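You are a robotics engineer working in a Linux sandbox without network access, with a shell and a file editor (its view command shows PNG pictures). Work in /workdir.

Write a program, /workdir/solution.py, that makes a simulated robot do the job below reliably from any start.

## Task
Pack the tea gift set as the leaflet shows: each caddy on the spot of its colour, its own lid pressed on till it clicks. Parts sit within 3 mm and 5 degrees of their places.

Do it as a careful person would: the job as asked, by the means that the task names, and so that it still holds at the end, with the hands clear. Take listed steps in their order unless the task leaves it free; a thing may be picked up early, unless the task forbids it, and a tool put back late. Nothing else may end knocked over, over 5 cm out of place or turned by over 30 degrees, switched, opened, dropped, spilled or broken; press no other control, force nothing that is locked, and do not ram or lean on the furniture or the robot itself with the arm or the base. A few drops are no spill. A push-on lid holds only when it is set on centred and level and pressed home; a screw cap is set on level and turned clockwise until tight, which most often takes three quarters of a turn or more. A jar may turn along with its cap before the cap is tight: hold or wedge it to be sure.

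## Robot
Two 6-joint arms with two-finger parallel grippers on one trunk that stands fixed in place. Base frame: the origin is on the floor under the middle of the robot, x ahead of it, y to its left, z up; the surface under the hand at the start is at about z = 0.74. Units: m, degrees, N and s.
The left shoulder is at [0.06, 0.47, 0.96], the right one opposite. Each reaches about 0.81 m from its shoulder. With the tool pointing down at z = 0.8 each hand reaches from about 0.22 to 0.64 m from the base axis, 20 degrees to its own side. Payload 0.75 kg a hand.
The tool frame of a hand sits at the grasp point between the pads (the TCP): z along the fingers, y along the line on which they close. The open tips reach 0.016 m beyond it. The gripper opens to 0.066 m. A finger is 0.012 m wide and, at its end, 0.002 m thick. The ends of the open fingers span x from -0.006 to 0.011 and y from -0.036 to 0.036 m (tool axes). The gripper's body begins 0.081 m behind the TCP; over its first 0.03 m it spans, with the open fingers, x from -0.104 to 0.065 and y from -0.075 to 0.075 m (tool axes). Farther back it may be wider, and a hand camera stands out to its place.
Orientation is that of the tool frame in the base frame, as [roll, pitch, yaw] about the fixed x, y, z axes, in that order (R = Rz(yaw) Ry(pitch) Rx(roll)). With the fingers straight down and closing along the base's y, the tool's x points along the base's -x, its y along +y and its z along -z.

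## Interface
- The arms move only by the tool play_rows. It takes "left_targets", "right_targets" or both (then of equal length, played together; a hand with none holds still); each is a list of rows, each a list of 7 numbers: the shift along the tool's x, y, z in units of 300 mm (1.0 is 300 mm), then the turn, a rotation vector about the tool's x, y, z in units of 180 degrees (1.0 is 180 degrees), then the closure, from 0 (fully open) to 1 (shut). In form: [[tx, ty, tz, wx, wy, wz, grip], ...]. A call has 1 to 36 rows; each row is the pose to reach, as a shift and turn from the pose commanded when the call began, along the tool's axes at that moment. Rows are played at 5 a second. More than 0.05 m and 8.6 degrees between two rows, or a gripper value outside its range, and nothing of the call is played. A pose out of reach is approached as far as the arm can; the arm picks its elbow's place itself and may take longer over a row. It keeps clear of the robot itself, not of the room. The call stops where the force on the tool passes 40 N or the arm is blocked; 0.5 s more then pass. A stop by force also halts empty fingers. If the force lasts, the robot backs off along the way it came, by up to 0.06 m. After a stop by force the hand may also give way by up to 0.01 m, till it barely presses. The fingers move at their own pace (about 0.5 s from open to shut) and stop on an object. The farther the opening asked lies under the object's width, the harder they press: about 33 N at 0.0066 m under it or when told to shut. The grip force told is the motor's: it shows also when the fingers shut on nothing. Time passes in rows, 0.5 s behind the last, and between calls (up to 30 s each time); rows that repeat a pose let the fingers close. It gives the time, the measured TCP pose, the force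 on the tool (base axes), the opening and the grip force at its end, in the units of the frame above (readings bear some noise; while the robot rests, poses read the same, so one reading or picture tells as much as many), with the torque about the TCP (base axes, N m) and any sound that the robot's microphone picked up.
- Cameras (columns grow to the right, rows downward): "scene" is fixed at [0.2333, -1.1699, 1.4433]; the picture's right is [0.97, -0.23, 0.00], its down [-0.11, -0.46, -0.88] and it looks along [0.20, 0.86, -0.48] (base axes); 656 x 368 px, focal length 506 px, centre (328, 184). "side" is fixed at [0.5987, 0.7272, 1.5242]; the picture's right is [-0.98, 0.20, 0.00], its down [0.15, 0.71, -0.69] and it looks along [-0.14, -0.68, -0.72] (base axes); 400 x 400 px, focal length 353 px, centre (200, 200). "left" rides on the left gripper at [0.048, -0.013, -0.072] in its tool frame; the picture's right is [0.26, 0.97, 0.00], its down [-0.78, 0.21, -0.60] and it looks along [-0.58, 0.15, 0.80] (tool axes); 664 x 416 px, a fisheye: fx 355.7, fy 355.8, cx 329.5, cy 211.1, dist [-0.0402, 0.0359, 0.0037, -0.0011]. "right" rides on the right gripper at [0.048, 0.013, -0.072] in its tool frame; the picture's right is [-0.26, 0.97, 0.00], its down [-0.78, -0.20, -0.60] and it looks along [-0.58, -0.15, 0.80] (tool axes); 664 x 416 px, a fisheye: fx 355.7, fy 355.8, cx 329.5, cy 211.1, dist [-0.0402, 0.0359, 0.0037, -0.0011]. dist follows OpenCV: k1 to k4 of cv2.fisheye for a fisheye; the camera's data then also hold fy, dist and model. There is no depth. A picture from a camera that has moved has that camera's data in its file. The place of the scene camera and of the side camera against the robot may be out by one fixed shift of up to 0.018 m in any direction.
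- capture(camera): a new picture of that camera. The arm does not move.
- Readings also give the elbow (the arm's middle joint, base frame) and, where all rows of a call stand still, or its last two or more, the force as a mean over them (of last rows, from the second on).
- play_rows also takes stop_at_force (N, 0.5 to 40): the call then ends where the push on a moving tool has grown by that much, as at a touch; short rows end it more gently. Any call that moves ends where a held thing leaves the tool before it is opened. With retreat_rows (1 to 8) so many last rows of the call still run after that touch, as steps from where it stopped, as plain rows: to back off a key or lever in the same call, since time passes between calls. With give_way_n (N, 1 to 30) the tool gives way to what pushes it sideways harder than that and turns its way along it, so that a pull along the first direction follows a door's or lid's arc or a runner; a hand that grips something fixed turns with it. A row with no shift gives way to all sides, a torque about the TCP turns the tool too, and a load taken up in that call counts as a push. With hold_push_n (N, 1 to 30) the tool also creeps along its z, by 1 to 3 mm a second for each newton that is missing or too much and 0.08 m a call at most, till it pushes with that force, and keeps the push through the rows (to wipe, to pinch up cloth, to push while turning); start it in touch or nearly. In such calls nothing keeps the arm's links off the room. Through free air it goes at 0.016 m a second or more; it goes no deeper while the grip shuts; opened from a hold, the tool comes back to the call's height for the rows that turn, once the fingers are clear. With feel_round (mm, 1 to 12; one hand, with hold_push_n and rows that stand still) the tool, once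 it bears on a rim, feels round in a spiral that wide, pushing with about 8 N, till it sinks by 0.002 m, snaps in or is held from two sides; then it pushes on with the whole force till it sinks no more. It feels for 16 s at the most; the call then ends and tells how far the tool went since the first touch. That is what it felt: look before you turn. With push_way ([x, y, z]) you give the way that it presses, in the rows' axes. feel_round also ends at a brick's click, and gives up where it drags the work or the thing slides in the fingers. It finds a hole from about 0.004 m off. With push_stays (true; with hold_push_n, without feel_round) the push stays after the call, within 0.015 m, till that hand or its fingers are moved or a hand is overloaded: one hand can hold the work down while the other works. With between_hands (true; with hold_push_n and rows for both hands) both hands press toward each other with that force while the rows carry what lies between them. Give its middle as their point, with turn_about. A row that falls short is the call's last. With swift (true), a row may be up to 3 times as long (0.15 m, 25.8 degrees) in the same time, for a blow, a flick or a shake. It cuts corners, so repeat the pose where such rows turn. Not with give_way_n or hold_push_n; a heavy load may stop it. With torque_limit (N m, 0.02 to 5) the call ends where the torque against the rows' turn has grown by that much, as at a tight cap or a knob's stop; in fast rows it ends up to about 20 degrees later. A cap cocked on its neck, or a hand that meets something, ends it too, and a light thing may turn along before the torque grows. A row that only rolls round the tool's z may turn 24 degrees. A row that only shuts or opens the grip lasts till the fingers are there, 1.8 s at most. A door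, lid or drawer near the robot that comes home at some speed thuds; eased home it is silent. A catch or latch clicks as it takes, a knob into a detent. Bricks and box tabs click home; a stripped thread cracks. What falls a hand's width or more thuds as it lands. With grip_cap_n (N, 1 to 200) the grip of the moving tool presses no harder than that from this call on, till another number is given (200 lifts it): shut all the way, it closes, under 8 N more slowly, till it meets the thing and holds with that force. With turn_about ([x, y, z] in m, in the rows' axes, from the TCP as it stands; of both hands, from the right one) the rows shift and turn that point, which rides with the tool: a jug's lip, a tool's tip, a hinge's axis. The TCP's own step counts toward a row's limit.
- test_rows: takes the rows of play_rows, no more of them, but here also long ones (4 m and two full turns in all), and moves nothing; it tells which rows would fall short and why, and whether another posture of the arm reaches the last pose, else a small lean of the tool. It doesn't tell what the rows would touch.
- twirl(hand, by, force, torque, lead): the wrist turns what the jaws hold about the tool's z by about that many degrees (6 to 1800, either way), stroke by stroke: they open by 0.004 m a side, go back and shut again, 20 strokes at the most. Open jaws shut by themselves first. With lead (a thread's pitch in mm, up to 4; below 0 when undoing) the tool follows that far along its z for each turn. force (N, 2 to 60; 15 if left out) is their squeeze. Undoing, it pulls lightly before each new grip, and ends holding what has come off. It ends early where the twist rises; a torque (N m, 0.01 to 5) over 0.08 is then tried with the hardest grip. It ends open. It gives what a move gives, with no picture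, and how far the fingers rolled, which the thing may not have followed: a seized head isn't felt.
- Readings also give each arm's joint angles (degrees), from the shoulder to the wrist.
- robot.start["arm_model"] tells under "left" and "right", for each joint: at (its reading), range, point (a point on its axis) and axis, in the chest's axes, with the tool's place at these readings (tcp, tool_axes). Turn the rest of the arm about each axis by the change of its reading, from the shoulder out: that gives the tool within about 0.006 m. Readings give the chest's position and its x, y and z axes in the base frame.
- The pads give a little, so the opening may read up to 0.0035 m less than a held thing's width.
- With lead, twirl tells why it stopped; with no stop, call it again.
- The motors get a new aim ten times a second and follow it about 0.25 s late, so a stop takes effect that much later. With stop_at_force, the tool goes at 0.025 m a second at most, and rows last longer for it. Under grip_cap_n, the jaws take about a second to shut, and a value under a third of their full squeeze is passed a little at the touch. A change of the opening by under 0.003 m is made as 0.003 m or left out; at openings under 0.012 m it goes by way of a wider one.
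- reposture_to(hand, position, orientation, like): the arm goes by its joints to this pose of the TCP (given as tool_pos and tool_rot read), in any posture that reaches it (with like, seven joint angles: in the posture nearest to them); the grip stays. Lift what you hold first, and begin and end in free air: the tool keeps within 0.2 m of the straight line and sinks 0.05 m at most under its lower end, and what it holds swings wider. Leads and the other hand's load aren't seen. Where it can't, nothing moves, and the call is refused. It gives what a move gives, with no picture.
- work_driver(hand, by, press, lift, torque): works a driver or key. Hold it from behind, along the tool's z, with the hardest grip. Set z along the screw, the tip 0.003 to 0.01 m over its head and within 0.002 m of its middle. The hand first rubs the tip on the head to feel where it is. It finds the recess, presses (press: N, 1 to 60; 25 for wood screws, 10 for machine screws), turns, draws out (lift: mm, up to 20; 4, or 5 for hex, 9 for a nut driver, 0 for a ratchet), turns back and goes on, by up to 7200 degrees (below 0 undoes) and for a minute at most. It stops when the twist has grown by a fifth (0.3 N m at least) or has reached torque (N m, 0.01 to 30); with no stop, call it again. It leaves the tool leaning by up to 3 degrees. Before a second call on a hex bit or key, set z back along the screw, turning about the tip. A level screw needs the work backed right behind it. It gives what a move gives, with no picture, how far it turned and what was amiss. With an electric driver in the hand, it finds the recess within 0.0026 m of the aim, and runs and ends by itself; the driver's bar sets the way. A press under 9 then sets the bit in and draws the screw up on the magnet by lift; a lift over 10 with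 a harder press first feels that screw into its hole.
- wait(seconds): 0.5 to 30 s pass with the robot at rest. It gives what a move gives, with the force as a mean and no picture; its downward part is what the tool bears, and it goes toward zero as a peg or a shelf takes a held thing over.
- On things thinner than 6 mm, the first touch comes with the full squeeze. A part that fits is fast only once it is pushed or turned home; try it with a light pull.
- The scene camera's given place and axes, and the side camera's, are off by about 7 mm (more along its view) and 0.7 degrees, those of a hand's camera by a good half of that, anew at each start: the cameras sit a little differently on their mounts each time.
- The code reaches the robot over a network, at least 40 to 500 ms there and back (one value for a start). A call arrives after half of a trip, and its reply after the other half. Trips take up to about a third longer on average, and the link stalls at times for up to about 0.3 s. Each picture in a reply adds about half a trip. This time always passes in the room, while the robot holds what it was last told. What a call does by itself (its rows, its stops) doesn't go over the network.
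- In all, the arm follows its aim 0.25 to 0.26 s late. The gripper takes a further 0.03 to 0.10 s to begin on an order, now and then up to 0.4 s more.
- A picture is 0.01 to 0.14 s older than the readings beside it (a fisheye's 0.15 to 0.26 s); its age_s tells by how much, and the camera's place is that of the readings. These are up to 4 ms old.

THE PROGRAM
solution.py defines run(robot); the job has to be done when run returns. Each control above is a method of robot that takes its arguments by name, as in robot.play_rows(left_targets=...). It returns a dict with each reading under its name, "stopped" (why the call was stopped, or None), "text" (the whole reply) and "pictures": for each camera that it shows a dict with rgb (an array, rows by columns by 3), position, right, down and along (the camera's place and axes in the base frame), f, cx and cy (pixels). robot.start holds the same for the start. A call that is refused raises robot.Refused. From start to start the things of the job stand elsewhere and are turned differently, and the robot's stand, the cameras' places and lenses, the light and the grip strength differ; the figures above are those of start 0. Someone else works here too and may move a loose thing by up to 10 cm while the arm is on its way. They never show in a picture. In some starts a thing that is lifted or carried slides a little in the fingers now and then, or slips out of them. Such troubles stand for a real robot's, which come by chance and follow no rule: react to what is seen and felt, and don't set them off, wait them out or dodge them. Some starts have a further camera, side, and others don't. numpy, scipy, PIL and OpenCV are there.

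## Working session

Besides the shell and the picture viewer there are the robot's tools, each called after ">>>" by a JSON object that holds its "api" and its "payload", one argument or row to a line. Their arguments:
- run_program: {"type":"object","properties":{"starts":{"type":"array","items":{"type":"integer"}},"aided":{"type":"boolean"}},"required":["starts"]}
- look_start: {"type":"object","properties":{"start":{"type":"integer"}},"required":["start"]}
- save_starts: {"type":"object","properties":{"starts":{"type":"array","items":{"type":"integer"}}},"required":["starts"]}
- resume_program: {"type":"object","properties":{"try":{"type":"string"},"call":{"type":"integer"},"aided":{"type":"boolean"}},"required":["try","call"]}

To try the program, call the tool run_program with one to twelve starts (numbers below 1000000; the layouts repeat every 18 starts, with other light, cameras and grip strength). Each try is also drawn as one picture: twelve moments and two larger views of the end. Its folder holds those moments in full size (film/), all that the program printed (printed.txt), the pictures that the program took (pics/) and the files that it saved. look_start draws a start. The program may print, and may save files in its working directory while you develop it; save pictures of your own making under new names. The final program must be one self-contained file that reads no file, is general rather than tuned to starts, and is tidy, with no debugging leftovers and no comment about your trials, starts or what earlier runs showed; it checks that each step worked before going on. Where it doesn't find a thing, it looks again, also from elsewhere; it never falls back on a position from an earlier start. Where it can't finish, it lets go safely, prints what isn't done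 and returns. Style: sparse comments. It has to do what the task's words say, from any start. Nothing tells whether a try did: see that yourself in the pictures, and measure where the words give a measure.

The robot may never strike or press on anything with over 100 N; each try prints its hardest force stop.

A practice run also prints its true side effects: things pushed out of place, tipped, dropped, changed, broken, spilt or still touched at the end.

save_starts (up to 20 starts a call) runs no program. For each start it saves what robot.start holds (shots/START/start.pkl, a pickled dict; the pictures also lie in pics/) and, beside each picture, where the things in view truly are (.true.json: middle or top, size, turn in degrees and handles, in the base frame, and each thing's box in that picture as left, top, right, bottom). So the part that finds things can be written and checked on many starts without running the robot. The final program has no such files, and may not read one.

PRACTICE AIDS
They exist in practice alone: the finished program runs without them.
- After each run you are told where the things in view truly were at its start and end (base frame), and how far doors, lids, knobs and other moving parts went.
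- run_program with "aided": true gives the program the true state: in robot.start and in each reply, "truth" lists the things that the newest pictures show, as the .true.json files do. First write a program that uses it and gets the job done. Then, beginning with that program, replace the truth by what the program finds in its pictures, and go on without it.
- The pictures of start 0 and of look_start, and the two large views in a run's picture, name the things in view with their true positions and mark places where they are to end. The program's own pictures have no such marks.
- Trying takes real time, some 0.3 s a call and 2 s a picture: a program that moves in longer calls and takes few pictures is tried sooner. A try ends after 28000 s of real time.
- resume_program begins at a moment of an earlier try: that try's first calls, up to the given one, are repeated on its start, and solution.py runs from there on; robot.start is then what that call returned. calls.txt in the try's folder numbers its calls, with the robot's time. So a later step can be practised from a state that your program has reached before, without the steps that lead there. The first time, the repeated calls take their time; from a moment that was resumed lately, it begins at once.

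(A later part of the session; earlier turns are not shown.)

```bash
cd /workdir && cat src/g_search.py src/e_arm.py
```

```text
# ---------------------------------------------------------------- finding things

ROOM = np.array([(0.26, -0.68), (0.84, 0.62)])


def lattice(low, high, step):
    return np.stack(np.meshgrid(*(np.arange(a, b, step) for a, b in zip(low, high))), -1).reshape(-1, 2)


def overhang(mat, places):
    """How far places lie outside the mat, and the outward direction."""
    local = (places - mat.T[:2, 3]) @ mat.T[:2, :2]
    outside = (local - np.clip(local, MAT.shape.low[:2], MAT.shape.high[:2])) @ mat.T[:2, :2].T
    return np.linalg.norm(outside, axis=-1), unit(outside)


def level_poses(places, yaws, z=MAT_Z):
    poses = np.repeat([pose(R=rot_z(yaw)) for yaw in yaws], len(places), 0)
    poses[:, :2, 3], poses[:, 2, 3] = np.tile(places, (len(yaws), 1)), z
    return poses


def over_tray(tray, places):
    return np.all(np.abs((places - tray.T[:2, 3]) @ tray.T[:2, :2]) < [0.068, 0.134], -1)


def ground(world, places):
    """The height of the table, the mat or the tray's floor."""
    return np.where(overhang(world.mat, places)[0] > 0, TABLE_Z, MAT_Z + FLOOR * MM * over_tray(world.tray, places))


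def standing_poses(kind, world, places):
    """Round things on their foot: level, or leaning over the mat's edge."""
    out, direction = overhang(world.mat, places)
    foot = kind.shape.cones[0, 4]
    leaning = (out > 0) & (out < foot)
    tilt = leaning * np.arcsin((MAT_Z - TABLE_Z) / (foot + out))
    poses = level_poses(places, [0], np.where(leaning, MAT_Z - out * np.tan(tilt), ground(world, places)))
    poses[:, :3, :3] = Rotation.from_rotvec(np.cross(UP, np.pad(direction, ((0, 0), (0, 1)))) * tilt[:, None]).as_matrix()
    return poses


def lying_poses(kind, world, places):
    lying = pose(R=rot_y(87 if kind is CUP else 90))
    yaws = range(0, 360, 20)
    return level_poses(places, yaws, np.tile(ground(world, places), len(yaws)) + 23.7 * MM) @ lying @ pose(-kind.shape.middle)


def tilt_of(T):
    return angle(T[:3, 2], UP)


def aligned(kind, target, T):
    """The pose that looks the same as target and is nearest to T."""
    if kind.round:
        return pose(target[:3, 3], swing(T[:3, 2], target[:3, 2]) @ T[:3, :3])
    return target if target[:3, 0] @ T[:3, 0] > 0 else target @ pose(R=rot_z(180))


def rest_spread(world, kind, T, across):
    """How uncertain a resting pose is; a thing that stands on flat ground can only be off along it."""
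    edge = overhang(world.mat, T[:2, 3] + 0.018 * DIRECTIONS[44:56, :2])[0] if kind.round else np.zeros(1)
    if edge.max() > 0 and edge.min() < 0.013 and tilt_of(T) < 45:
        return spread(across, across, 2.5, 7, 7, 1)
    if tilt_of(T) > 2.5 or (kind is not TRAY and T[2, 3] > ground(world, T[:2, 3]) + 2.5 * MM):
        return spread(across, across, 3, *[8 if kind.round else 4] * 3)
    return spread(across, across, 0.15, 0.1, 0.1, 1 if kind.round else across)


def candidates(world, kind, low, high):
    """Sets of poses in which the kind may rest within a rectangle, the likelier set first."""
    if kind is TRAY or kind is COVER:
        yield level_poses(lattice(low, high, 0.014), range(0, 360 if kind is TRAY else 180, 8))
    elif not kind.round:
        places = lattice(low, high, 0.005)
        yield level_poses(places[overhang(world.mat, places)[0] == 0], range(0, 180, 10))
    else:
        yield standing_poses(kind, world, lattice(low, high, 0.005))
        if kind.family != "lid":
            yield lying_poses(kind, world, lattice(low, high, 0.009))


def tumbled_poses(kind, views, low, high):
    """Poses of any tilt and height that the views bear out, bred in niches so that they stay varied; the best first."""
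    count, shape = int(5e5 * np.prod(high - low)), kind.shape
    middles, turns = RANDOM.uniform((*low, TABLE_Z), (*high, MAT_Z + 0.08), (count, 3)), Rotation.random(count, RANDOM)
    for step in (12, 8, 6, 4, 3, 2, 0):
        poses = np.tile(np.eye(4), (len(middles), 1, 1))
        poses[:, :3, :3], poses[:, :3, 3] = turns.as_matrix(), middles - turns.apply(shape.middle)
        lowest = (poses[:, 2, :3] @ shape.skin(1).T).min(1) + poses[:, 2, 3]
        order = np.argsort(np.where(lowest > TABLE_Z - 4 * MM, -agreement(views, shape, poses, 1 + step // 3), 1))[:5000]
        niches = np.column_stack([np.round(middles[order] / 0.04), (poses[order, :3, 2] @ DIRECTIONS[::3].T).argmax(1)])
        best = order[np.sort(np.unique(niches, axis=0, return_index=True)[1])[:120]]
        steps = RANDOM.normal(size=(len(best) * 50, 6)) * np.tile(np.linspace(0, step, 50), len(best))[:, None]
        middles = middles[best.repeat(50)] + steps[:, :3] * MM
        turns = Rotation.from_rotvec(steps[:, 3:] * 2 * DEG) * turns[best.repeat(50)]
    return poses[best]


def sharpen(views, kind, T):
    """The best-fitting level pose in the close neighbourhood of T."""
    for step in (3 * MM, 1.2 * MM):
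        near = level_poses(lattice((-2 * step,) * 2, (2.1 * step,) * 2, step) * [2, 1], np.arange(-3, 4) * step * 500, 0)
        T = T @ near[agreement(views, kind.shape, T @ near).argmax()]
    return T


def taken(points, others):
    """Which points lie within other things."""
    inside = np.zeros(len(points), bool)
    for other in others:
        if other.kind not in (TABLE, MAT, TRAY, *HOLDERS.values()):
            inside |= other.shape.distance(apply(inv(other.world), points)) < 6 * MM
    return inside


def settle_in(world, kind, views, T):
    """Fits the kind to the views from near T; gives the share of its edges that they show, and the pose."""
    thing = Thing(kind, T if kind.round else sharpen(views, kind, T))
    showing = [view for view in views if view.shows(thing) and norm(view.eye - thing.centre) < 0.5]
    reach = min(22, 3 + 1.8 / min([norm(view.eye - thing.centre) for view in showing], default=1))
    scene = [thing, *world.standing()]
    if kind is TRAY:
        # The tray is sought before the camera's tilt and height are known.
        edges, _ = fit(showing, [thing], {thing: 30}, [thing], spread(15, 15, 20, 5, 5, 5))
    else:
        edges, _ = fit(showing, scene, {thing: reach}, [thing], rest_spread(world, kind, thing.T, 4))
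    if kind.round and tilt_of(thing.T) < 45 and overhang(world.mat, thing.T[:2, 3])[0] > 0:
        thing.T = standing_poses(kind, world, thing.T[None, :2, 3])[0]
        edges, _ = fit(showing, scene, {thing: 5}, [thing], spread(2, 2, 1, 3, 3, 1))
    return sum(edge.matched(1.8) for edge in edges) / (sum(edge.expected for edge in edges) + 15), thing.T


def likeliest(kind, views, T):
    """The kind's colour variant that the views bear out best at T."""
    variants = next((kinds.values() for kinds in (CADDIES, CLOSED, LIDS) if kind in kinds.values()), [kind])
    return max(variants, key=lambda variant: agreement(views, variant.shape, T[None])[0])


def sightings(world, kind, views, count, low, high, tumbled=False):
    """Up to count poses within a rectangle at which both colours and edges show a thing of the kind, the best first."""
    found = []

    def try_out(T, handicap=0.0):
        share, T = settle_in(world, kind, views, T)
        if likeliest(kind, views, T) is kind:
            found.append((share + agreement(views, kind.shape, T[None])[0] - handicap, share, T))

    def enough(least):
        return sum(share > least for _, share, _ in found) >= count

    def vacant(poses):
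        return poses[~taken(poses[:, :3, :3] @ kind.shape.middle + poses[:, :3, 3], world.standing())]

    for poses in map(vacant, candidates(world, kind, low, high)):
        if len(poses) > 5000:
            poses = poses[np.argsort(-agreement(views, kind.shape, poses, 6))[:4000]]
        middles, scores = poses[:, :3, :3] @ kind.shape.middle + poses[:, :3, 3], agreement(views, kind.shape, poses)
        for _ in range(2 * count + 2):
            if np.any(scores > 0.005) and not enough(0.8):
                best = scores.argmax()
                scores[np.linalg.norm(middles - middles[best], axis=1) < 0.03] = -1
                try_out(poses[best])
        if enough(0.72):
            break
    if tumbled and not enough(0.8):
        for T in vacant(tumbled_poses(kind, views, low, high))[:16]:
            try_out(T, 0.08)
    best = []
    for _, share, T in sorted(found, key=lambda f: -f[0]):
        apart = all(norm(apply(T, kind.shape.middle) - apply(other, kind.shape.middle)) > 0.03 for other in best)
        if apart and share > (0.3 if kind in HOLDERS else 0.7 if world.tray is None else 0.45):
            best.append(T)
    return best[:count]

# ---------------------------------------------------------------- arms

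LINKS = np.array([(0, 0, 0), (0.06, 0, 0.3), (0, 0, 0.3), (0, 0, 0), (0, 0, 0), (0, 0, 0.1997)])
AXES = (2, 1, 1, 2, 1, 2)
LIMITS = np.array([(-120, 120), (-60, 67), (20, 160), (-150, 150), (10, 120), (-166, 166)]) * DEG
SPAN = 0.598
STIFFNESS = np.array([45.0, 265.0, 300.0, 15.0, 100.0, 15.0])
LAG = np.array([[0.12, 2.2, 0.92, 0.2, 0.25, 0.18], [-0.12, 0.33, 0.08, -0.2, -0.25, -0.18]]) * DEG
JITTER = np.array([0.05, 0.16, 0.1, 0.08, 0.12, 0.08]) * DEG
COMMAND_NOISE = np.array([0.6 * MM] * 3 + [0.1 * DEG] * 3)
RANDOM = np.random.default_rng(1)
OPEN = 0.066
PAD = np.array([4.3, 0, 12]) * MM


def chain(q):
    """Joint axes, points on them and the tool's pose, seen from the shoulder."""
    R, p, axes, points = np.eye(3), np.zeros(3), [], []
    for value, axis, link in zip(q, AXES, LINKS):
        axes.append(R[:, axis])
        points.append(p)
        R = R @ rot(value * np.eye(3)[axis])
        p = p + R @ link
    return np.array(axes), np.array(points), pose(p, R)


def jacobian(q, offset=(0, 0, 0)):
    axes, points, T = chain(q)
    return np.vstack([np.cross(axes, T[:3, 3] + offset - points).T, axes.T])


def scatter(q):
    """The covariance of where the joints come to rest for one and the same command."""
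    back = np.linalg.pinv(jacobian(q), 1e-3) * COMMAND_NOISE
    return back @ back.T + np.diag(JITTER ** 2)


def solve(T):
    """Elbow-up joint angles for a tool pose seen from the shoulder, and the wrist's distance."""
    wrist = T[:3, 3] - LINKS[5, 2] * T[:3, 2]
    upper, fore, crank = norm(LINKS[1]), LINKS[2, 2], math.atan2(LINKS[1, 0], LINKS[1, 2])
    span, yaw = norm(wrist), math.atan2(wrist[1], wrist[0])
    bend = math.acos(max(-1.0, min(1.0, (span ** 2 - upper ** 2 - fore ** 2) / (2 * upper * fore))))
    pitch = math.atan2(norm(wrist[:2]), wrist[2]) - math.atan2(fore * math.sin(bend), upper + fore * math.cos(bend))
    M = (rot([0, 0, yaw]) @ rot([0, pitch + bend, 0])).T @ T[:3, :3]
    return np.array([yaw, pitch - crank, bend + crank, math.atan2(M[1, 2], M[0, 2]),
                     math.acos(max(-1.0, min(1.0, M[2, 2]))), math.atan2(M[2, 1], -M[2, 0])]), span


def tool(azimuth, lean, roll=0.0):
    """Fingers pointing down, then leaned toward the azimuth; the camera is on the lower side."""
    return rot_z(azimuth) @ rot_y(-lean) @ np.diag([-1.0, 1.0, -1.0]) @ rot_z(roll)


def closure(opening):
    return float(np.clip((OPEN - opening) / OPEN, 0, 1))


def eased(count):
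    u = np.arange(1, count + 1) / count
    return u - 0.6 * np.sin(2 * np.pi * u) / (2 * np.pi)


class Arm:
    """One arm: its calibration, its hand, and motion that makes up for joint friction and sag."""

    def __init__(self, robot, side):
        self.robot, self.side = robot, side
        self.sign = sign = 1 if side == "left" else -1
        self.shoulder = np.array([0.06, 0.47 * sign, 0.96])
        right, along = unit([0.256 * sign, 0.9667, 0.0004]), unit([-0.5766, 0.1528 * sign, 0.8026])
        down = unit(np.cross(along, right))
        self.mount = pose([0.0482, -0.0128 * sign, -0.0716], np.column_stack([np.cross(down, along), down, along]))
        self.camera = self.mount.copy()
        self.offsets, self.base, self.flange = np.zeros(6), pose(self.shoulder), pose()
        self.lag = LAG.copy()
        self.held, self.grip, self.gain, self.sounds = None, 0.0, np.ones(3), ""
        self.low, self.span, self.bias = False, OPEN, np.zeros(3)
        self.read(robot.start)
        self.command, self.synced = chain(self.q - self.trail(self.q))[2], False

    def read(self, reply):
        R = Rotation.from_euler("xyz", reply[self.side + "_tool_rot"], degrees=True).as_matrix()
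        self.width, self.force = reply[self.side + "_width"], np.array(reply[self.side + "_ft_force"])
        self.reply = reply
        self.place(pose(reply[self.side + "_tool_pos"] + self.bias, R))

    def refine(self, reading):
        """Takes the finer reading that comes with a picture."""
        self.bias += 0.15 * np.clip(reading[:3, 3] - self.shoulder - chain(self.q)[2][:3, 3], -MM, MM)
        self.place(reading)

    def place(self, reading):
        self.q = solve(shifted(reading, -self.shoulder))[0]
        self.hand = Frame(self.true(self.q))
        if self.held:
            self.held.parent = self.hand

    def fingers(self):
        return [Frame(pose([0, sign * self.width / 2, 0]), self.hand, FINGERS[sign]) for sign in (-1, 1)]

    def body(self):
        elbow, wrist = apply(self.base, chain(self.q)[1][2:4])
        return [*self.fingers(), Frame(pose(), self.hand, PALM), Frame(pose(elbow, swing(UP, wrist - elbow)), None, FOREARM)]

    def holds(self):
        """Whether the fingers still stand on what they gripped."""
        return self.width > self.span - min(0.6 * self.span, 6 * MM) and self.reply[self.side + "_finger_force"] > 3

    def clicked(self):
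        return "snap" in self.sounds or "click" in self.sounds

    def true(self, q):
        return self.base @ chain(q + self.offsets)[2] @ self.flange

    def joints(self, T, margin=0.0):
        """Readings at which the hand truly is at T, or None where it can't be."""
        q, span = solve(inv(self.base) @ T @ inv(self.flange))
        q = q - self.offsets
        if span > SPAN - margin or np.any(q < LIMITS[:, 0]) or np.any(q > LIMITS[:, 1]):
            return None
        return q

    def sensitivity(self, q):
        """How the true hand pose changes with the joint offsets, the base and the flange."""
        T = self.true(q)
        return np.hstack([np.kron(np.eye(2), self.base[:3, :3]) @ jacobian(q + self.offsets),
                          carrying(T[:3, 3] - self.base[:3, 3]), np.kron(np.eye(2), T[:3, :3])])

    def correct(self, step):
        self.offsets = self.offsets + step[:6]
        self.base, self.flange = nudged(self.base, step[6:12]), nudged(self.flange, step[12:])

    def sync(self):
        """Makes the commanded pose known again."""
        T = chain(self.q - self.trail(self.q))[2]
        turn = Rotation.from_matrix(T[:3, :3]).as_euler("xyz", degrees=True)
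        with contextlib.suppress(self.robot.Refused):
            self.read(self.robot.reposture_to(hand=self.side, position=(T[:3, 3] + self.shoulder).tolist(),
                                              orientation=turn.tolist()))
            self.command, self.synced = T, True

    def play(self, aims):
        """Commands a sequence of joint angles; tells whether all of it was played."""
        poses, last = [], solve(self.command)[0]
        for aim in aims:
            step = gap(chain(aim)[2], chain(last)[2])
            count = math.ceil(max(norm(step[:3]) / 0.04, norm(step[3:]) / (7 * DEG), 0.5))
            poses += [chain(last + (aim - last) * (k + 1) / count)[2] for k in range(count)]
            last = aim
        for first in range(0, len(poses), 36):
            batch = poses[first:first + 36]
            steps = [inv(self.command) @ T for T in batch]
            rows = [[*map(float, S[:3, 3] / 0.3), *map(float, rotvec(S[:3, :3]) / np.pi), self.grip] for S in steps]
            try:
                self.read(self.robot.play_rows(**{self.side + "_targets": rows}))
            except self.robot.Refused:
                return False
            self.command = batch[-1]
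            self.sounds += str(self.reply.get("heard", ""))
            if self.reply["stopped"]:
                self.command, self.synced = chain(self.q - self.trail(self.q))[2], False
                return False
        return True

    def yielding(self, q, force, point):
        """How far the joints give when the tool presses with a force at a point of its frame."""
        return jacobian(q, chain(q)[2][:3, :3] @ point)[:3].T @ force / STIFFNESS

    def trail(self, q, way=np.zeros(6)):
        """How far the joints stay off their command after moving the given way."""
        lag = self.lag.mean(0) + way * (self.lag[1] - self.lag[0]) / 2
        lag[1] *= max(0.5, norm(chain(q)[1][3, :2]) / 0.52)
        if self.held:
            lag += self.yielding(q, -self.held.kind.weight * UP, self.held.T[:3, 3])
        return lag

    def relearn(self, aim, way):
        """Refines the friction of the joints that have just moved through free air."""
        moved = np.flatnonzero(way)
        miss, doubt = (self.q - aim - self.trail(self.q, way))[moved], np.diag(JITTER[moved] ** 2) / 2
        step = doubt @ np.linalg.solve(scatter(self.q)[np.ix_(moved, moved)] + doubt, np.clip(miss, -DEG, DEG))
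        self.lag[:, moved] += step * (0.7 + 0.3 * np.outer([-1, 1], way[moved]))
        self.lag = np.clip(self.lag, LAG - 0.8 * DEG, LAG + 0.8 * DEG)

    def follow(self, path, free=True, hold=2):
        """Leads the joints along a path, each commanded ahead by its friction."""
        at, way, aims = self.q.copy(), np.zeros(6), []
        for q in path:
            moves = np.abs(q - at) > 0.05 * DEG
            way, at = np.where(moves, np.sign(q - at), way), np.where(moves, q, at)
            aims.append(q - self.trail(q, way))
        done = self.play(aims + aims[-1:] * hold)
        if done and free:
            self.relearn(aims[-1], way)
        return done

    def line(self, start, end, step):
        """Joint angles along the straight way between two poses, or None where it leaves the reach."""
        way = gap(end, start)
        count = math.ceil(max(norm(way[:3]) / step, norm(way[3:]) / (5 * DEG), 0.5))
        path = [self.joints(nudged(start, way * u), -0.004) for u in eased(count)]
        return None if any(q is None for q in path) else path

    def move(self, T, step=0.02, **options):
        path = self.line(self.true(self.q), T, step)
        return path is not None and self.follow(path, **options)

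    def marks(self):
        """The points of the hand's frame that have to be exact: the fingertips, or the foot of what they hold."""
        if not self.held:
            return PAD[None]
        ends = [0] if self.held.kind.round else [-1, 1]
        return apply(self.held.T, np.outer(ends, [self.held.shape.high[0], 0, 0]))

    def miss(self, T):
        """How far the marks are from where they would be at T: across and up."""
        off = apply(self.hand.T, self.marks()) - apply(T, self.marks())
        return np.linalg.norm(off[:, :2], axis=1).max(), off[:, 2].mean()

    def nudge(self, T, upward):
        """One short row, aimed so that friction and noise most likely leave the marks at T; upward weighs their height."""
        start, goal = self.q, self.joints(T, -0.004)
        if goal is None:
            return False
        weights = np.vstack([*(jacobian(goal, T[:3, :3] @ mark)[:3] * [[1], [1], [upward]] for mark in self.marks()),
                             0.04 * jacobian(goal)[3:]]) / MM
        noise = RANDOM.multivariate_normal(np.zeros(6), scatter(goal), 64)
        low, high = self.trail(goal, np.ones(6)), self.trail(goal, -np.ones(6))
        aim = goal - self.trail(goal, np.clip((goal - start) / (0.3 * DEG), -1, 1))
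        width = np.abs(high - low) / 3 + 0.1 * DEG
        for _ in range(6):
            aims = aim + width * RANDOM.normal(size=(100, 6))
            pulls = aims[:, None] + np.vstack([noise, -noise])
            errors = np.square((np.clip(start, pulls + low, pulls + high) - goal) @ weights.T).sum(2)
            best = aims[np.argsort((errors / (errors + 1.5)).mean(1))[:14]]
            aim, width = best.mean(0), 1.2 * best.std(0)
        done = self.play([aim] * 3)
        if done:
            self.relearn(aim, np.sign(self.q - start) * (np.abs(self.q - start) > 0.2 * DEG))
        return done

    def settle(self, T, across, up):
        """Goes straight to T and corrects what is left over, till the marks are within so much across and up."""
        for _ in range(12):
            miss, turn = self.miss(T), norm(gap(self.hand.T, T)[3:]) / DEG
            if miss[0] < across and abs(miss[1]) < up and turn < 1.5:
                break
            if not (self.nudge(T, min(1, across / up)) if norm(miss) < 8 * MM else self.move(T, 0.012)):
                return False
        return True

    def press(self, T, force, point):
        """Goes straight to T and bears down there with a force, at a point of the tool's frame."""
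        path = self.line(self.true(self.q), T, 0.005)
        if path is None:
            return False
        give, rows = self.yielding(path[-1], -force * UP, point), math.ceil(force / 3)
        return self.follow(path + [path[-1] + give * (k + 1) / rows for k in range(rows)], free=False, hold=3)

    def rest(self):
        """Takes the load off the tool where it stands."""
        return self.follow([self.q], free=False)

    def jaws(self, opening):
        self.grip = closure(opening)
        return self.play([self.q - self.trail(self.q)] * 3)
```

```bash
cd /workdir && cat src/h_plan.py
```

```text
# ---------------------------------------------------------------- grips and ways

TIP = np.array([(-1.2, 0, 16.75), (8.8, 0, 16.75)]) * MM
SPARE = 16 * MM
PALM_SKIN = PALM.skin(0.018)
FINGER_SKINS = {sign: shape.skin(0.006) for sign, shape in FINGERS.items()}


class Grip:
    """The hand's pose in a thing's frame, the thing's width there, and how much the grip is disliked."""

    def __init__(self, R, point, width, cost, by_tips=True, frame=pose()):
        T = pose(np.multiply(point, MM) - R @ PAD, R)
        if by_tips:
            T[2, 3] += point[2] * MM - apply(T, TIP)[:, 2].min()
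        self.T, self.width, self.cost = frame @ T, width * MM, cost
        self.from_above, self.by_edges = tilt_of(self.T) > 120, abs(self.T[2, 1]) > 0.99


def grips_for(kind, tumbled=False):
    def dislike(lean):
        return (lean / 50) ** 2 + 0.3 * (lean < 0)

    leans = (0, 10, 20, 28, 35, 41, 47, 53, -15, -30, -45)
    if kind is COVER:
        return [Grip(rot_x(across) @ tool(0, along), (0, 0, 98.5), 12, dislike(along) + (across / 35) ** 2, False)
                for along in (0, 15, 28, 40, 50, -20, -35) for across in (0, 15, -15, 28, -28, 38, -38)]
    if not kind.round:
        offsets = (33, -33, -50, -84, -100, -110, 100) if kind is LONG else (26, -26, -38, -48)
        grips = [Grip(tool(0, lean), (x, 0, z), 3, dislike(lean) + abs(x) / 100 + (z - 19) / 4)
                 for lean in leans for x in offsets for z in (19, 23)[:1 + (lean > 40)]]
        flat = pose(kind.shape.middle, rot_x(90))
        return grips + [Grip(tool(0, lean), (x, 0, 3.5), 31.7, 1 + 3 * dislike(lean) + abs(x) / 200, frame=flat)
                        for lean in (0, 15, 28, 40, -20) for x in ((40, 95, -40, -95) if kind is LONG else (42, -42))
                        if tumbled]
    width, lid = 2000 * kind.shape.high[0] - (kind is CUP), kind.family == "lid"
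    grips = [Grip(tool(0, lean), (0, 0, 3 if lid else 34), width, dislike(lean)) for lean in leans]
    if kind.family == "caddy":
        grips += [Grip(tool(0, lean), (0, 0, 40), width, dislike(lean) + 0.7) for lean in (28, 35, 41, 47)]
    if tumbled:
        grips += [Grip(tool(0, lean), (0, 0, 7 if lid else 25), width, 1, False)
                  for lean in (70, 90, 110, 130, -70, -90, -110, -130)]
        upended = pose(kind.height * UP, rot_x(180))
        grips += [Grip(tool(0, lean), (0, 0, 3 if lid else 18), width, 1.5, frame=upended) for lean in (0, 20, 35, 47)]
    return grips


def hand_skin(opening):
    """Points on the hand, and the room that each should keep."""
    points = np.vstack([PALM_SKIN, *(skin + [0, sign * opening / 2, 0] for sign, skin in FINGER_SKINS.items())])
    return points, 1 * MM + 0.045 * (TIP[0, 2] - points[:, 2])


class Obstacles:
    def __init__(self, bodies):
        self.bodies = [(inv(body.world), body.shape) for body in bodies]

    def slack(self, T, points, margins):
        """The least room beyond their margins that points carried at T keep, up to 2 cm."""
        points, least = apply(T, points), 0.02
        low, high = points.min(0), points.max(0)
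        for back, shape in self.bodies:
            centre, extent = apply(back, (low + high) / 2), np.abs(back[:3, :3]) @ (high - low) / 2 + 0.03
            if np.all(centre + extent > shape.low) and np.all(centre - extent < shape.high):
                local = apply(back, points)
                near = np.all((local > shape.low - 0.03) & (local < shape.high + 0.03), 1)
                if near.any():
                    least = min(least, (shape.distance(local[near]) - margins[near]).min())
        return least


def awkwardness(q):
    """Grows near the wrist's singularity, the ends of the joints' ranges and the end of the reach."""
    over = np.maximum([(26 - q[4] / DEG) / 14, (abs(q[5]) / DEG - 125) / 40, (abs(q[3]) / DEG - 100) / 40,
                       (42 - q[2] / DEG) / 14, (q[2] / DEG - 135) / 20, (q[1] / DEG - 58) / 9], 0)
    return np.square(over).sum() + 0.25 * (q[3] / (90 * DEG)) ** 2 + 0.05 * abs(q[5])


def backed(T, distance):
    return T @ pose([0, 0, -distance])


def reachable(arm, T):
    """T, drawn toward the shoulder as far as the reach asks."""
    wrist = backed(T, LINKS[5, 2])[:3, 3] - arm.base[:3, 3]
    return shifted(T, -unit(wrist * [1, 1, 0]) * 1.1 * max(0.0, norm(wrist) - SPAN + 0.005))


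def opening_for(width, spare=SPARE):
    return min(OPEN, width + spare)


def stance(arm, kind, T, hold, opening, rise, obstacles, grace=0.0):
    """The cost and pose of the best way to have the hand at hold on the kind at T, with room to come and go."""
    options = []
    for yaw in range(0, 360, 15 if kind.round else 180):
        hand = T @ pose(R=rot_z(yaw)) @ hold
        if hand[2, 2] < -0.3 and norm(backed(hand, LINKS[5, 2])[:3, 3] - arm.base[:3, 3]) < SPAN:
            joints = [arm.joints(hand, 0.003 - grace), arm.joints(shifted(hand, rise * UP), 0.002 - grace),
                      arm.joints(reachable(arm, backed(hand, 0.06)))]
            if all(q is not None for q in joints):
                options.append((sum(map(awkwardness, joints)) / 3, hand))
    best, skin = (np.inf, None), hand_skin(opening)
    for cost, hand in sorted(options, key=lambda option: option[0]):
        if cost >= best[0]:
            break
        room = obstacles.slack(hand, *skin)
        for later in (backed(hand, 0.02), backed(hand, 0.045), shifted(hand, 0.025 * UP)):
            room = room if room < -grace else min(room, obstacles.slack(later, *skin))
        ample = 1.5 * MM if kind.family == "lid" else 4 * MM
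        cost += np.square(max(0.0, 1 - room / ample))
        if room >= -grace and cost < best[0]:
            best = cost, hand
    return best


def smooth(u):
    u = np.clip(u, 0, 1)
    return u * u * (3 - 2 * u)


def paced(path, step):
    """The joint path cut into rows that start and end gently."""
    path = np.array(path)
    places = np.array([chain(q)[2][:3, 3] for q in path])
    effort = np.maximum(np.linalg.norm(np.diff(places, axis=0), axis=1) / step,
                        (np.abs(np.diff(path, axis=0)) / [1, 1, 1, 1.3, 1.3, 1.5]).max(1) / (150 * step * DEG))
    total = np.concatenate([[0], np.cumsum(effort + 1e-6)])
    marks = eased(math.ceil(total[-1]) + 1) * total[-1]
    return list(np.column_stack([np.interp(marks, total, column) for column in path.T]))


def arcs(arm, start, end, steady):
    """Joint paths from start to end, the flattest first; on steady ones the hand tips no more than it has to."""
    first, last = arm.true(start), arm.true(end)
    change = last[:3, :3] @ first[:3, :3].T
    tipping = swing(change.T @ UP, UP)
    twist = heading((change @ tipping.T)[:, 0])
    u = np.linspace(0, 1, 41)[1:]
    for lift, tuck in ((0, 0), (4, 0), (9, 0), (15, 0), (23, 0), (33, 0), (45, 0), (25, 20), (40, 30), (55, 45)):
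        progress = smooth((u - 0.15) / 0.7) if lift else u
        path = start + np.outer(progress, end - start)
        path[:, 1] -= lift * DEG * smooth(u / 0.3) * smooth((1 - u) / 0.3)
        path[:, 2] += tuck * DEG * smooth(u / 0.4) * smooth((1 - u) / 0.4)
        if not steady:
            if np.all((path > LIMITS[:, 0]) & (path < LIMITS[:, 1])) or not lift:
                yield list(path)
            continue
        for turn in (twist, twist - math.copysign(360, twist)):
            level = []
            for q, share in zip(path, progress):
                R = rot_z(share * turn) @ rot(share * rotvec(tipping)) @ first[:3, :3]
                level.append(arm.joints(backed(pose(backed(arm.true(q), LINKS[5, 2])[:3, 3], R), -LINKS[5, 2]), -0.004))
            if all(q is not None for q in level) and np.abs(np.diff(level, axis=0)).max() < 35 * DEG:
                yield level


def paths(arm, T):
    """Joint paths to T: plain arcs first, then arcs with a straight rise before and a straight descent after."""
    here = arm.true(arm.q)
    for steady, rises in itertools.product((True, False) if arm.held else (False,),
                                           ((0, 0), (0.04, 0), (0, 0.04), (0.04, 0.04), (0.09, 0.09))):
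        out, back = (arm.line(H, reachable(arm, shifted(H, rise * UP)), 0.012) for H, rise in zip((here, T), rises))
        if out and back:
            for arc in arcs(arm, out[-1], back[-1], steady):
                yield [*out, *arc, *back[::-1], arm.joints(T)]


def way_to(arm, T, obstacles):
    """Joint rows that take the hand and its load to T through free air, or None."""
    if arm.joints(T) is None:
        return None
    points, margins = hand_skin(arm.width)
    if arm.held:
        load = apply(arm.held.T, arm.held.shape.skin(0.015))
        points, margins = np.vstack([points, load]), np.concatenate([margins, np.full(len(load), 2 * MM)])
    ends = [(H[:3, 3], obstacles.slack(H, points, margins) - 3 * MM, apply(H, points)[:, 2].min() - 3 * MM)
            for H in (arm.true(arm.q), T)]
    for path in paths(arm, T):
        for q in path[::2] + path[1::2]:
            H = arm.true(q)
            need = min(0.014, *(room + 0.15 * norm(H[:2, 3] - at[:2]) for at, room, _ in ends))
            floor = min(MAT_Z + 0.075, *(low + max(0.0, norm(H[:2, 3] - at[:2]) - 0.025) for at, _, low in ends))
            if apply(H, points)[:, 2].min() < floor or obstacles.slack(H, points, margins) < need:
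                break
        else:
            return paced([arm.q, *path], 0.025 if arm.held else 0.035)
    return None


def viewpoint(arm, target, distance, turn=0, lean=0, roll=0, floor=0.14):
    """A pose from which the hand's camera sees the target, with the hand at least floor above the mat."""
    for extra in range(0, 60, 5):
        R = tool(heading(target - arm.shoulder) + turn, lean + extra, roll)
        T = pose(target - distance * R @ rot_y(-24) @ UP - R @ arm.mount[:3, 3], R)
        T[2, 3] += max(0.0, MAT_Z + floor - apply(T, hand_skin(OPEN)[0])[:, 2].min())
        if arm.joints(T, 0.004) is not None:
            return T
    return None


# One pick and place; onward lists the grips in which the other hand is to take the thing over.
Hop = collections.namedtuple("Hop", "cost arm grip hand opening target final onward")


def rise_for(kind, packed):
    """How far a thing goes straight up from, or down to, its place."""
    if kind is COVER:
        return 0.072 if packed else 0.03
    return 0.042 if packed and kind.family != "lid" else 0.03


def free_places(world, thing):
    """Level places on the mat with room around them for a round thing."""
    places = apply(world.mat.T, np.pad(lattice((-0.15, -0.42), (0.151, 0.421), 0.025), ((0, 0), (0, 1))))
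    room = np.full(len(places), 0.06)
    for other in world.standing(thing):
        if other.kind not in (TABLE, MAT):
            for height in (0.006, 0.03):
                room = np.minimum(room, other.shape.distance(apply(inv(other.world), places + height * UP)))
    return places[room > 0.036], room[room > 0.036]


def resting_places(world, thing, arm):
    """Poses in which the thing can stand for now, those handiest for the arm first."""
    if not thing.kind.round:
        return [thing.holder.T if thing.kind in HOLDERS else thing.origin]
    places = free_places(world, thing)[0]
    return [pose(place) for place in places[np.argsort(np.abs(np.linalg.norm(places - arm.shoulder, axis=1) - 0.47))]]


def meetings(world, giver, thing, hold, width, grips):
    """Ways for the other hand to take a thing over in free air: its pose, the grip and that hand's hold; the best first."""
    taker, obstacles = world.other(giver), Obstacles(world.standing(thing))
    fingers = [Frame(hold @ pose([0, sign * opening_for(width) / 2, 0]), None, FINGERS[sign]) for sign in (-1, 1)]
    hand = Obstacles([Frame(hold, None, PALM), *fingers])
    holds = [(grip, pose(R=rot_z(yaw)) @ grip.T) for grip in grips for yaw in range(0, 360, 30 if thing.kind.round else 180)]
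    holds = [(grip, H) for grip, H in holds
             if all(hand.slack(backed(H, back), *hand_skin(opening_for(grip.width))) > 6 * MM for back in (0, 0.04))]
    options, load = [], thing.shape.skin(0.03)
    for turn, lean, roll, *place in RANDOM.uniform((-70, 0, -180, 0.38, -0.08, 0.87), (70, 80, 180, 0.5, 0.08, 0.97), (2500, 6)):
        T = pose(place, tool(heading(place - giver.shoulder) + turn, lean, roll)) @ inv(hold)
        given = giver.joints(T @ hold, 0.01)
        for k in RANDOM.permutation(len(holds))[:0 if given is None else 12]:
            grip, H = holds[k]
            taken_at = [taker.joints(backed(T @ H, back), 0.01) for back in (0, 0.07)]
            if all(q is not None for q in taken_at):
                apart = giver.sign * (backed(T @ hold, 0.2) - backed(T @ H, 0.2))[1, 3]
                options.append((sum(map(awkwardness, [given, *taken_at])) + grip.cost + 8 * place[2] - 4 * apart, T, grip, H))
    for _, T, grip, H in sorted(options, key=lambda option: option[0]):
        rooms = [obstacles.slack(T, load, np.zeros(len(load))), *(obstacles.slack(T @ at, *hand_skin(OPEN)) for at in (hold, H))]
        if min(rooms) > 0.018:
            yield T, grip, H


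class Routes:
    """The ways in which a thing can get to a goal; spare is the room between it and the fingers that come for it."""

    def __init__(self, world, thing, goal, whim=0.0, spare=SPARE):
        self.world, self.thing, self.goal, self.spare = world, thing, goal, spare
        self.obstacles, self.tumbled = Obstacles(world.standing(thing)), tilt_of(thing.T) > 45
        self.keys = list(itertools.product(world.arms, grips_for(thing.kind, self.tumbled)))
        self.dislike = {key: key[1].cost + RANDOM.uniform(0, whim) for key in self.keys}
        self.there = self.rated(goal, self.keys, True)
        self.here = self.rated(thing.T, self.keys, over_tray(world.tray, thing.centre[:2]), spare)

    def rated(self, T, keys, packed=False, spare=SPARE):
        """The cost and the hand's pose for each arm and grip that works on the thing at T, the best first."""
        kind = self.thing.kind
        rating = {(arm, grip): stance(arm, kind, T, grip.T, opening_for(grip.width, spare), rise_for(kind, packed),
                                      self.obstacles) for arm, grip in keys}
        return dict(sorted(((key, value) for key, value in rating.items() if value[1] is not None),
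                           key=lambda item: item[1][0] + self.dislike[item[0]]))

    def hop(self, key, cost, target, onward=()):
        arm, grip = key
        return Hop(cost + self.here[key][0], arm, grip, self.here[key][1], opening_for(grip.width, self.spare),
                   target, target is self.goal, onward)

    def best(self):
        """The first hop of the best way, or None."""
        is_round = self.thing.kind.round
        hops = [self.hop(key, cost + self.dislike[key], self.goal) for key, (cost, _) in self.there.items()
                if key in self.here and not (is_round and self.tumbled)]
        if is_round and self.here and self.there and all(hop.cost >= 1.6 for hop in hops):
            hops += self.relays(bool(hops))
        return min(hops, key=lambda hop: hop.cost, default=None) or next(self.handovers(), None)

    def relays(self, optional):
        """Hops to places where a better grip can be had."""
        here, there, thing = self.here, self.there, self.thing
        places, room = free_places(self.world, thing)
        strain = sum(np.maximum(np.linalg.norm(places - next(iter(keys))[0].shoulder, axis=1) - 0.58, 0) ** 2
                     for keys in (here, there))
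        righting = [key for key in here if key[1].from_above]
        hops, tried = [], []
        for place in places[np.argsort(20 * strain - 10 * room + 0.3 * np.linalg.norm(places - thing.centre, axis=1))]:
            if len(tried) >= (5 if optional or hops else 14) or (thing.kind.family == "lid" and not righting):
                break
            if any(norm(place - other) < 0.04 for other in tried):
                continue
            tried.append(place)
            if righting:
                targets, firsts, seconds = [pose(place)], righting[:6], list(there)[:3]
            else:
                targets = lying_poses(thing.kind, self.world, place[None, :2])[::3]
                firsts, seconds = list(here)[:3], [key for key in self.keys if 115 < tilt_of(key[1].T) < 140]
            for target in targets:
                put, taken_up = self.rated(target, firsts), self.rated(target, seconds)
                later = [cost + self.dislike[key] + there.get(key, [0])[0] for key, (cost, _) in taken_up.items()]
                hops += [self.hop(key, cost + 0.5 * self.dislike[key] + min(later) + 1.5, target)
                         for key, (cost, _) in put.items() if later]
        return hops

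    def handovers(self):
        """Hops in which the other hand takes the thing over, to the goal or else to a resting place."""
        for final, (giver, grip) in itertools.product((True, False), list(self.here)[:6]):
            taker = self.world.other(giver)
            keys = [key for key in self.keys if key[0] is taker and key[1].from_above]
            for target in [self.goal] if final else resting_places(self.world, self.thing, taker)[:3]:
                onward = [key[1] for key in self.rated(target, keys, final)]
                if next(meetings(self.world, giver, self.thing, grip.T, grip.width, onward), None):
                    yield self.hop((giver, grip), 0, target, onward)
```

```bash
cd /workdir && cat src/i_skills.py src/j_job.py
```

```text
# ---------------------------------------------------------------- looking round

class Trouble(Exception):
    """A step that didn't work out and may be tried again."""


def must(condition, otherwise):
    if not condition:
        raise Trouble(otherwise)


WANTED = {COVER: 1, LONG: 1, SHORT: 3, **dict.fromkeys([*CADDIES.values(), *LIDS.values()], 1), CUP: 4}


def coverage(view, points, bodies=(), steep=0.8):
    """How well the view shows points past the fingers and other bodies, from 0 to 1."""
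    distance, rays = np.linalg.norm(points - view.eye, axis=1), unit(points - view.eye)
    clear = view.inside(view.project(points), 25) & (view.cast(rays, bodies)[0] > distance)
    return clear * np.minimum(0.33 / distance, 1) ** 2 * np.clip(-rays[:, 2] / steep, 0, 1) ** 2


class Scout(World):
    """Moves the hands through free air and finds the things with their cameras."""

    def __init__(self, robot):
        super().__init__(robot)
        self.unseen = [Thing(UNSEEN, pose())]
        self.parked, self.wanted = set(), dict(WANTED)
        self.first_views = {arm: self.view(arm, robot.start["pictures"][arm.side]) for arm in self.arms}

    def obstacles(self, arm):
        other = self.other(arm)
        return Obstacles(self.standing() + self.unseen + other.body() + [other.held] * bool(other.held))

    def travel(self, arm, T):
        self.park(self.other(arm))
        self.go(arm, T)

    def go(self, arm, T):
        if not arm.synced:
            arm.sync()
        path = way_to(arm, T, self.obstacles(arm))
        must(path, f"the {arm.side} hand has no free way")
        self.parked.discard(arm)
        must(arm.follow(path, hold=3), f"the {arm.side} arm was stopped on its way")

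    def park(self, arm):
        if arm not in self.parked:
            self.go(arm, pose(arm.shoulder + [0.25, 0, 0.05], tool(0, 0)))
            self.parked.add(arm)

    def reach(self, arm, T):
        """Goes to a viewpoint, if there is a way."""
        if T is None or not way_to(arm, T, Obstacles(self.standing() + self.unseen)):
            return False
        arm.grip = arm.grip if arm.held else 0.0
        self.travel(arm, T)
        return True

    def vantage(self, eye, thing):
        """Brings a hand's camera to where it sees the thing well, a flat one from the side; tells whether it could."""
        other = self.other(eye)
        if not other.held:
            self.park(other)
        obstacles, skin = self.obstacles(eye), hand_skin(OPEN)[0]
        points = apply(thing.world, RANDOM.permutation(thing.shape.skin(0.03))[:60])
        screens = other.body() + [near for near in self.standing(thing) if norm(near.centre - thing.centre) < 0.12]

        def worth(T):
            view = self.first_views[eye].moved(T)
            toward = unit(thing.centre - view.eye)
            facing = -toward[2] if thing.kind.round or thing.kind is TRAY else abs(toward @ thing.world[:3, 1])
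            seen = coverage(view, points + 3 * MM * UP, screens, 0.3).mean() * 0.27 / norm(thing.centre - view.eye)
            return seen * (0.3 + facing) - 0.1 * awkwardness(eye.joints(T))

        low, high = (0.22 if other.held else 0.17, -60, -10, -20), (0.36, 60, 45, 20)
        hands = [viewpoint(eye, thing.centre, *RANDOM.uniform(low, high), 0.1) for _ in range(90)]
        hands = [T for T in hands if T is not None and obstacles.slack(T, skin, np.full(len(skin), 0.025)) > 0
                 and eye.sign * (T[1, 3] - other.hand.T[1, 3]) > 0.1]
        for T in sorted(hands, key=worth, reverse=True)[:5]:
            if worth(T) > 0.05 and way_to(eye, T, obstacles):
                eye.grip = 0.0
                self.go(eye, T)
                return True
        return False

    def visit(self, arm, place, *how):
        return self.reach(arm, viewpoint(arm, np.array([*place[:2], MAT_Z]), *how))

    def find_tray(self, arm):
        for place in ((0.55, -0.03), (0.55, -0.2), (0.55, 0.15), (0.42, -0.03)):
            if not self.visit(arm, place, 0.36, 10 * arm.sign):
                continue
            view = self.view(arm)
            view.weigh()
            found = sightings(self, TRAY, [view], 1, (0.35, -0.4), (0.8, 0.35))
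            if not found:
                continue
            flat = pose([*found[0][:2, 3], MAT_Z], rot_z(heading(found[0][:, 0])))
            if self.tray is None:
                self.tray = self.add(TRAY, flat, spread(40, 40, 0.01, 0.001, 0.001, 5))
                self.mat = self.add(MAT, flat @ pose([-0.055, 0, 0]), spread(4, 4, 0.01, 0.001, 0.001, 0.5), self.tray)
                self.surroundings += [Thing(kind, pose(), self.mat) for kind in (TABLE, LEAFLET)]
            elif self.tray.lost:
                self.replace_tray(flat)
            self.anchor(view, self.tray, found[0])
            self.learn(view)
            if self.tray.matched > 0.6 * self.tray.expected:
                return view
        raise Trouble("the tray is not to be seen")

    def replace_tray(self, T):
        """The tray has been found elsewhere; what is packed in it has gone along."""
        move = aligned(TRAY, T, self.tray.T) @ inv(self.tray.T)
        for thing in self.things:
            if thing is self.tray or thing.packed:
                thing.T, thing.lost = move @ thing.T, False
        self.jolt(5)

    def calibrate(self, arm):
        """Learns the arm's errors from views of the tray in very different postures."""
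        self.fit_camera(self.first_views[arm])
        views = [self.find_tray(arm)]
        for aside, distance, turn, lean, roll in ((0, 0.27, -35, -5, 0), (0, 0.24, 35, 10, 0),
                                                  (0.03, 0.2, 0, 30, 20), (0.05, 0.17, -10, 0, -20)):
            if self.visit(arm, self.tray.centre + [0, arm.sign * aside, 0], distance, arm.sign * turn, lean, roll):
                views.append(self.look(arm))
        return views

    def sweep(self, arm, places, views=(), distance=0.31):
        """Takes further views till each place has been seen well about twice."""
        points = np.column_stack([places, np.full(len(places), MAT_Z + 0.02)])
        seen = sum((coverage(view, points) for view in views), np.zeros(len(points)))
        hands = [viewpoint(arm, target, distance, *RANDOM.uniform((-45, -25, -25), (45, 15, 25)))
                 for target in RANDOM.choice(points, 150)]
        hands = [T for T in hands if T is not None and awkwardness(arm.joints(T)) < 2]
        gains = np.array([coverage(self.first_views[arm].moved(T), points) for T in hands]).reshape(-1, len(points))
        chosen, taken_now = [], []
        while len(gains) and len(chosen) < 9:
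            worth = (np.sqrt(np.minimum(seen + gains, 1.8)) - np.sqrt(np.minimum(seen, 1.8))).sum(1)
            best = worth.argmax()
            if worth[best] < min(4, 0.05 * len(points)):
                break
            chosen.append(hands[best])
            seen += gains[best]
            gains[[norm(T[:3, 3] - hands[best][:3, 3]) < 0.07 for T in hands]] = 0
        while chosen:
            T = chosen.pop(np.argmin([np.abs(arm.joints(T, -0.01) - arm.q).max() for T in chosen]))
            if self.reach(arm, T):
                taken_now.append(self.look(arm))
        return taken_now

    def area(self, arm):
        """The arm's half of the mat and of the table round it."""
        ys = sorted([-0.02 * arm.sign, 0.54 * arm.sign])
        return apply(self.mat.T, np.pad(lattice((-0.2, ys[0]), (0.27, ys[1]), 0.03), ((0, 0), (0, 1))))[:, :2]

    def spot_colours(self, views):
        """The colours of the tray's spots, from its left end on."""
        spots = apply(self.tray.T, [[ROW * MM, (1.5 - k) * PITCH * MM, FLOOR * MM] for k in range(4)])
        off = np.zeros((4, 4))
        for view in views:
            pixels = view.project(spots)
            seen = view.inside(pixels) & (view.cast(view.rays(pixels), [self.tray])[1] == MATERIAL["spot"])
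            misfits = misfit(tones(view.sample(pixels))[:, None], [MATERIAL[colour] for colour in COLOURS])
            off += seen[:, None] * np.minimum(misfits, 30)
        return [COLOURS[k] for k in min(itertools.permutations(range(4)), key=lambda order: off[range(4), order].sum())]

    def missing(self):
        counts = {kind: count - sum(thing.kind is kind and not thing.lost for thing in self.things)
                  for kind, count in self.wanted.items()}
        return {kind: count for kind, count in counts.items() if count > 0}

    def discover(self, views, low=ROOM[0], high=ROOM[1], tumbled=True):
        """Searches the views for all that is missing within a rectangle."""
        low = np.maximum(low, [self.mat.T[0, 3] + TABLE.shape.low[0], ROOM[0, 1]])
        for view in views:
            view.frame.parent.T = view.arm.true(view.q)
            view.weigh([thing for thing in self.standing() if view.shows(thing)])
        for kind, count in self.missing().items():
            for T in sightings(self, kind, views, count, low, np.maximum(high, low + 0.1), tumbled):
                lost = [thing for thing in self.things if thing.kind is kind and thing.lost]
                thing = min(lost, key=lambda other: norm(other.T[:3, 3] - T[:3, 3]), default=None)
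                if thing is None:
                    thing = self.add(kind, T, rest_spread(self, kind, T, 4))
                    if kind in HOLDERS:
                        thing.holder = self.add(HOLDERS[kind], T, rest_spread(self, kind, T, 4))
                thing.T, thing.lost, thing.packed, thing.doubts = T, False, False, 0
                self.reset(thing, rest_spread(self, kind, T, 4))
                for view in views:
                    view.mask(thing)

    def survey(self):
        views = []
        for arm in self.arms:
            views += self.calibrate(arm)
            views += self.sweep(arm, self.area(arm), views)
        self.discover(views, tumbled=False)
        for view in views:
            self.learn(view)
        self.colours = self.spot_colours(views)
        self.search()
        self.unseen = []

    def search(self):
        """Looks for whatever is missing: first round where it last was, then everywhere."""
        for thing in self.things:
            if thing.lost:
                last = thing.centre[:2]
                arm = min(self.arms, key=lambda arm: norm(arm.shoulder[:2] - last))
                near = lattice(last - 0.12, last + 0.121, 0.03)
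                self.discover(self.sweep(arm, near[np.linalg.norm(near - last, axis=1) < 0.125], (), 0.26),
                              last - 0.17, last + 0.17)
        for arm in 2 * self.arms:
            if self.missing():
                self.discover(self.sweep(arm, self.area(arm)))


# ---------------------------------------------------------------- the job

class Place(Frame):
    """Where a thing of a kind belongs, and the thing that was packed there."""

    def __init__(self, kind, parent, x, y, z, yaw=0):
        super().__init__(pose(np.multiply([x, y, z], MM), rot_z(yaw)), parent)
        self.kind, self.thing, self.failures = kind, None, 0

    @property
    def filled(self):
        return self.thing is not None and self.thing.packed is self

    @property
    def allowed(self):
        """How far off the thing may sit."""
        return min(2.0 + 0.2 * self.failures, 2.7) * MM


class Packer(Handler):
    def __init__(self, robot):
        super().__init__(robot)
        self.steps = []

    def read_tray(self):
        """Lays out the leaflet's steps, each a list of places."""
        rows = [(1.5 - k) * PITCH for k in range(4)]
        caddies = [Place(CADDIES[colour], self.tray, ROW, y, FLOOR) for colour, y in zip(self.colours, rows)]
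        self.steps = [[Place(LONG, self.tray, 0, 0, FLOOR, 90)],
                      [Place(SHORT, self.tray, 0, y, FLOOR) for y in (-PITCH, 0, PITCH)],
                      caddies,
                      [Place(LIDS[place.kind.colour], place, 0, 0, 47.5) for place in caddies],
                      [Place(CUP, self.tray, -ROW, y, FLOOR) for y in rows[::-1]],
                      [Place(COVER, self.tray, 0, 0, FLOOR, 90)]]

    def unfilled(self):
        return [place for step in self.steps for place in step if not place.filled]

    def sits(self, thing, place):
        """Whether the thing is in its place; where that is in doubt, it is looked at again."""
        eyes = sorted(self.arms, key=lambda arm: norm(arm.shoulder - thing.centre))
        for eye in (None, *eyes):
            if eye and self.vantage(eye, thing):
                self.loosen(thing, self.leeway(thing, 3))
                self.look(eye)
            _, up, turn = misplacement(thing, place)
            if thing.share > 0.45 and abs(up) < 3 * MM and turn < 4:
                self.level(thing, place.world[2, 3])
                if misplacement(thing, place)[0] < place.allowed:
                    return True
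        thing.lost = thing.share < 0.3
        return False

    def audit(self):
        """Looks the packed things over; one that has left its place is loose again."""
        places = [place for step in self.steps for place in step if place.filled and place.thing in self.things]
        doubtful = set()
        for eye in self.arms:
            if places and self.vantage(eye, self.tray):
                self.jolt(0.5)
                self.follow_tray(self.look(eye))
                doubtful |= {place for place in places if place.thing.expected > 25 and place.thing.share < 0.3}
        for place in places:
            if place in doubtful or misplacement(place.thing, place)[0] > place.allowed:
                place.thing.expected = place.thing.matched = 0
                place.thing.packed = self.sits(place.thing, place) and place

    def close(self, arm, spot):
        """The held lid has clicked onto the spot's caddy: from now on they are one thing."""
        lid, caddy = arm.held, spot.thing
        self.things.remove(lid)
        self.wanted.update({lid.kind: 0, caddy.kind: 0, CLOSED[lid.kind.colour]: 1})
        caddy.kind = spot.kind = CLOSED[lid.kind.colour]
        caddy.T = inv(arm.hand.T) @ pose([*lid.world[:2, 3], caddy.T[2, 3]])
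        caddy.shape, caddy.parent, caddy.packed, arm.held = caddy.kind.shape, arm.hand, False, caddy

    def transfer(self, thing, hop, target):
        """Takes the thing to the hop's end, or home on the target if one is given; gives the arm that holds it."""
        self.pick(thing, hop)
        arm = self.hand_over(hop.arm, hop.onward) if hop.onward else hop.arm
        self.deliver(arm, target or Frame(hop.target), bool(target))
        if not target:
            self.release(arm, Frame(hop.target))
        return arm

    def make_room(self, thing):
        """Moves a loose neighbour of the thing farther off; tells whether there was one."""
        for other in sorted(self.standing(thing), key=lambda other: norm(other.centre - thing.centre)):
            if other.kind.round and not other.packed and norm(other.centre - thing.centre) < 0.1 + thing.shape.radius:
                places = sorted(free_places(self, other)[0], key=lambda place: norm(place - other.centre))
                for place in [place for place in places if norm(place - thing.centre) > 0.12 + thing.shape.radius][:12:4]:
                    hop = Routes(self, other, pose(place), 0, SPARE / 2).best()
                    if hop:
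                        return self.transfer(other, hop, None)
        return False

    def fetch(self, place):
        """Brings a thing home on the place, by way of others where the grip has to change; gives the arm."""
        kind = place.kind
        target = Frame(pose(place.T[:3, 3]), place.parent.thing) if kind.family == "lid" else place
        for _ in range(6):
            if any(thing.lost for thing in self.things) or kind in self.missing():
                self.search()
            loose = [thing for thing in self.things if thing.kind is kind and not (thing.packed or thing.lost)]
            must(loose, f"the {kind.name} is not to be seen")
            loose.sort(key=lambda thing: norm(thing.T[:3, 3] - target.world[:3, 3]))
            for thing, spare in itertools.product(loose, (SPARE, 6 * MM)):
                hop = Routes(self, thing, target.world, 0.2 * place.failures, spare).best()
                if hop:
                    arm = self.transfer(thing, hop, target if hop.final else None)
                    if hop.final:
                        return arm
                    break
            else:
                loose[0].lost = not self.make_room(loose[0])
                must(not loose[0].lost, f"there is no way to pack the {kind.name}")
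        raise Trouble(f"the {kind.name} doesn't get to its place")

    def pack(self, place):
        arm, kind = self.fetch(place), place.kind
        place.thing = arm.held
        if kind.family == "lid":
            place.thing.packed, place = place, place.parent
            self.close(arm, place)
        self.release(arm, place, 1.2 * MM if kind.round else np.inf)
        place.thing.packed = self.sits(place.thing, place) and place
        must(place.filled, f"the {place.kind.name} doesn't sit in its place")

    def work(self):
        self.survey()
        self.read_tray()
        sure = True
        while self.unfilled():
            step = next(step for step in self.steps if not all(place.filled for place in step))
            # The place farthest from both shoulders is hardest to reach past its neighbours, so it comes first.
            place = min((place for place in step if not place.filled),
                        key=lambda place: (place.failures // 3, abs(place.world[1, 3])))
            try:
                self.tidy()
                if not sure:
                    self.audit()
                    sure = True
                    continue
                self.pack(place)
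                sure = [place.kind for place in self.unfilled()] != [COVER]
            except Trouble:
                place.failures, sure = place.failures + 1, False
                if place.failures > 7:
                    raise

    def finish(self):
        try:
            self.tidy()
            for arm in self.arms:
                self.park(arm)
        except Trouble as trouble:
            print("The hands may not be clear:", trouble)


def run(robot):
    packer = Packer(robot)
    try:
        packer.work()
    except Trouble as trouble:
        print(f"Stopped, as {trouble}. Not packed:", ", ".join(p.kind.name for p in packer.unfilled()) or "anything")
    packer.finish()
```

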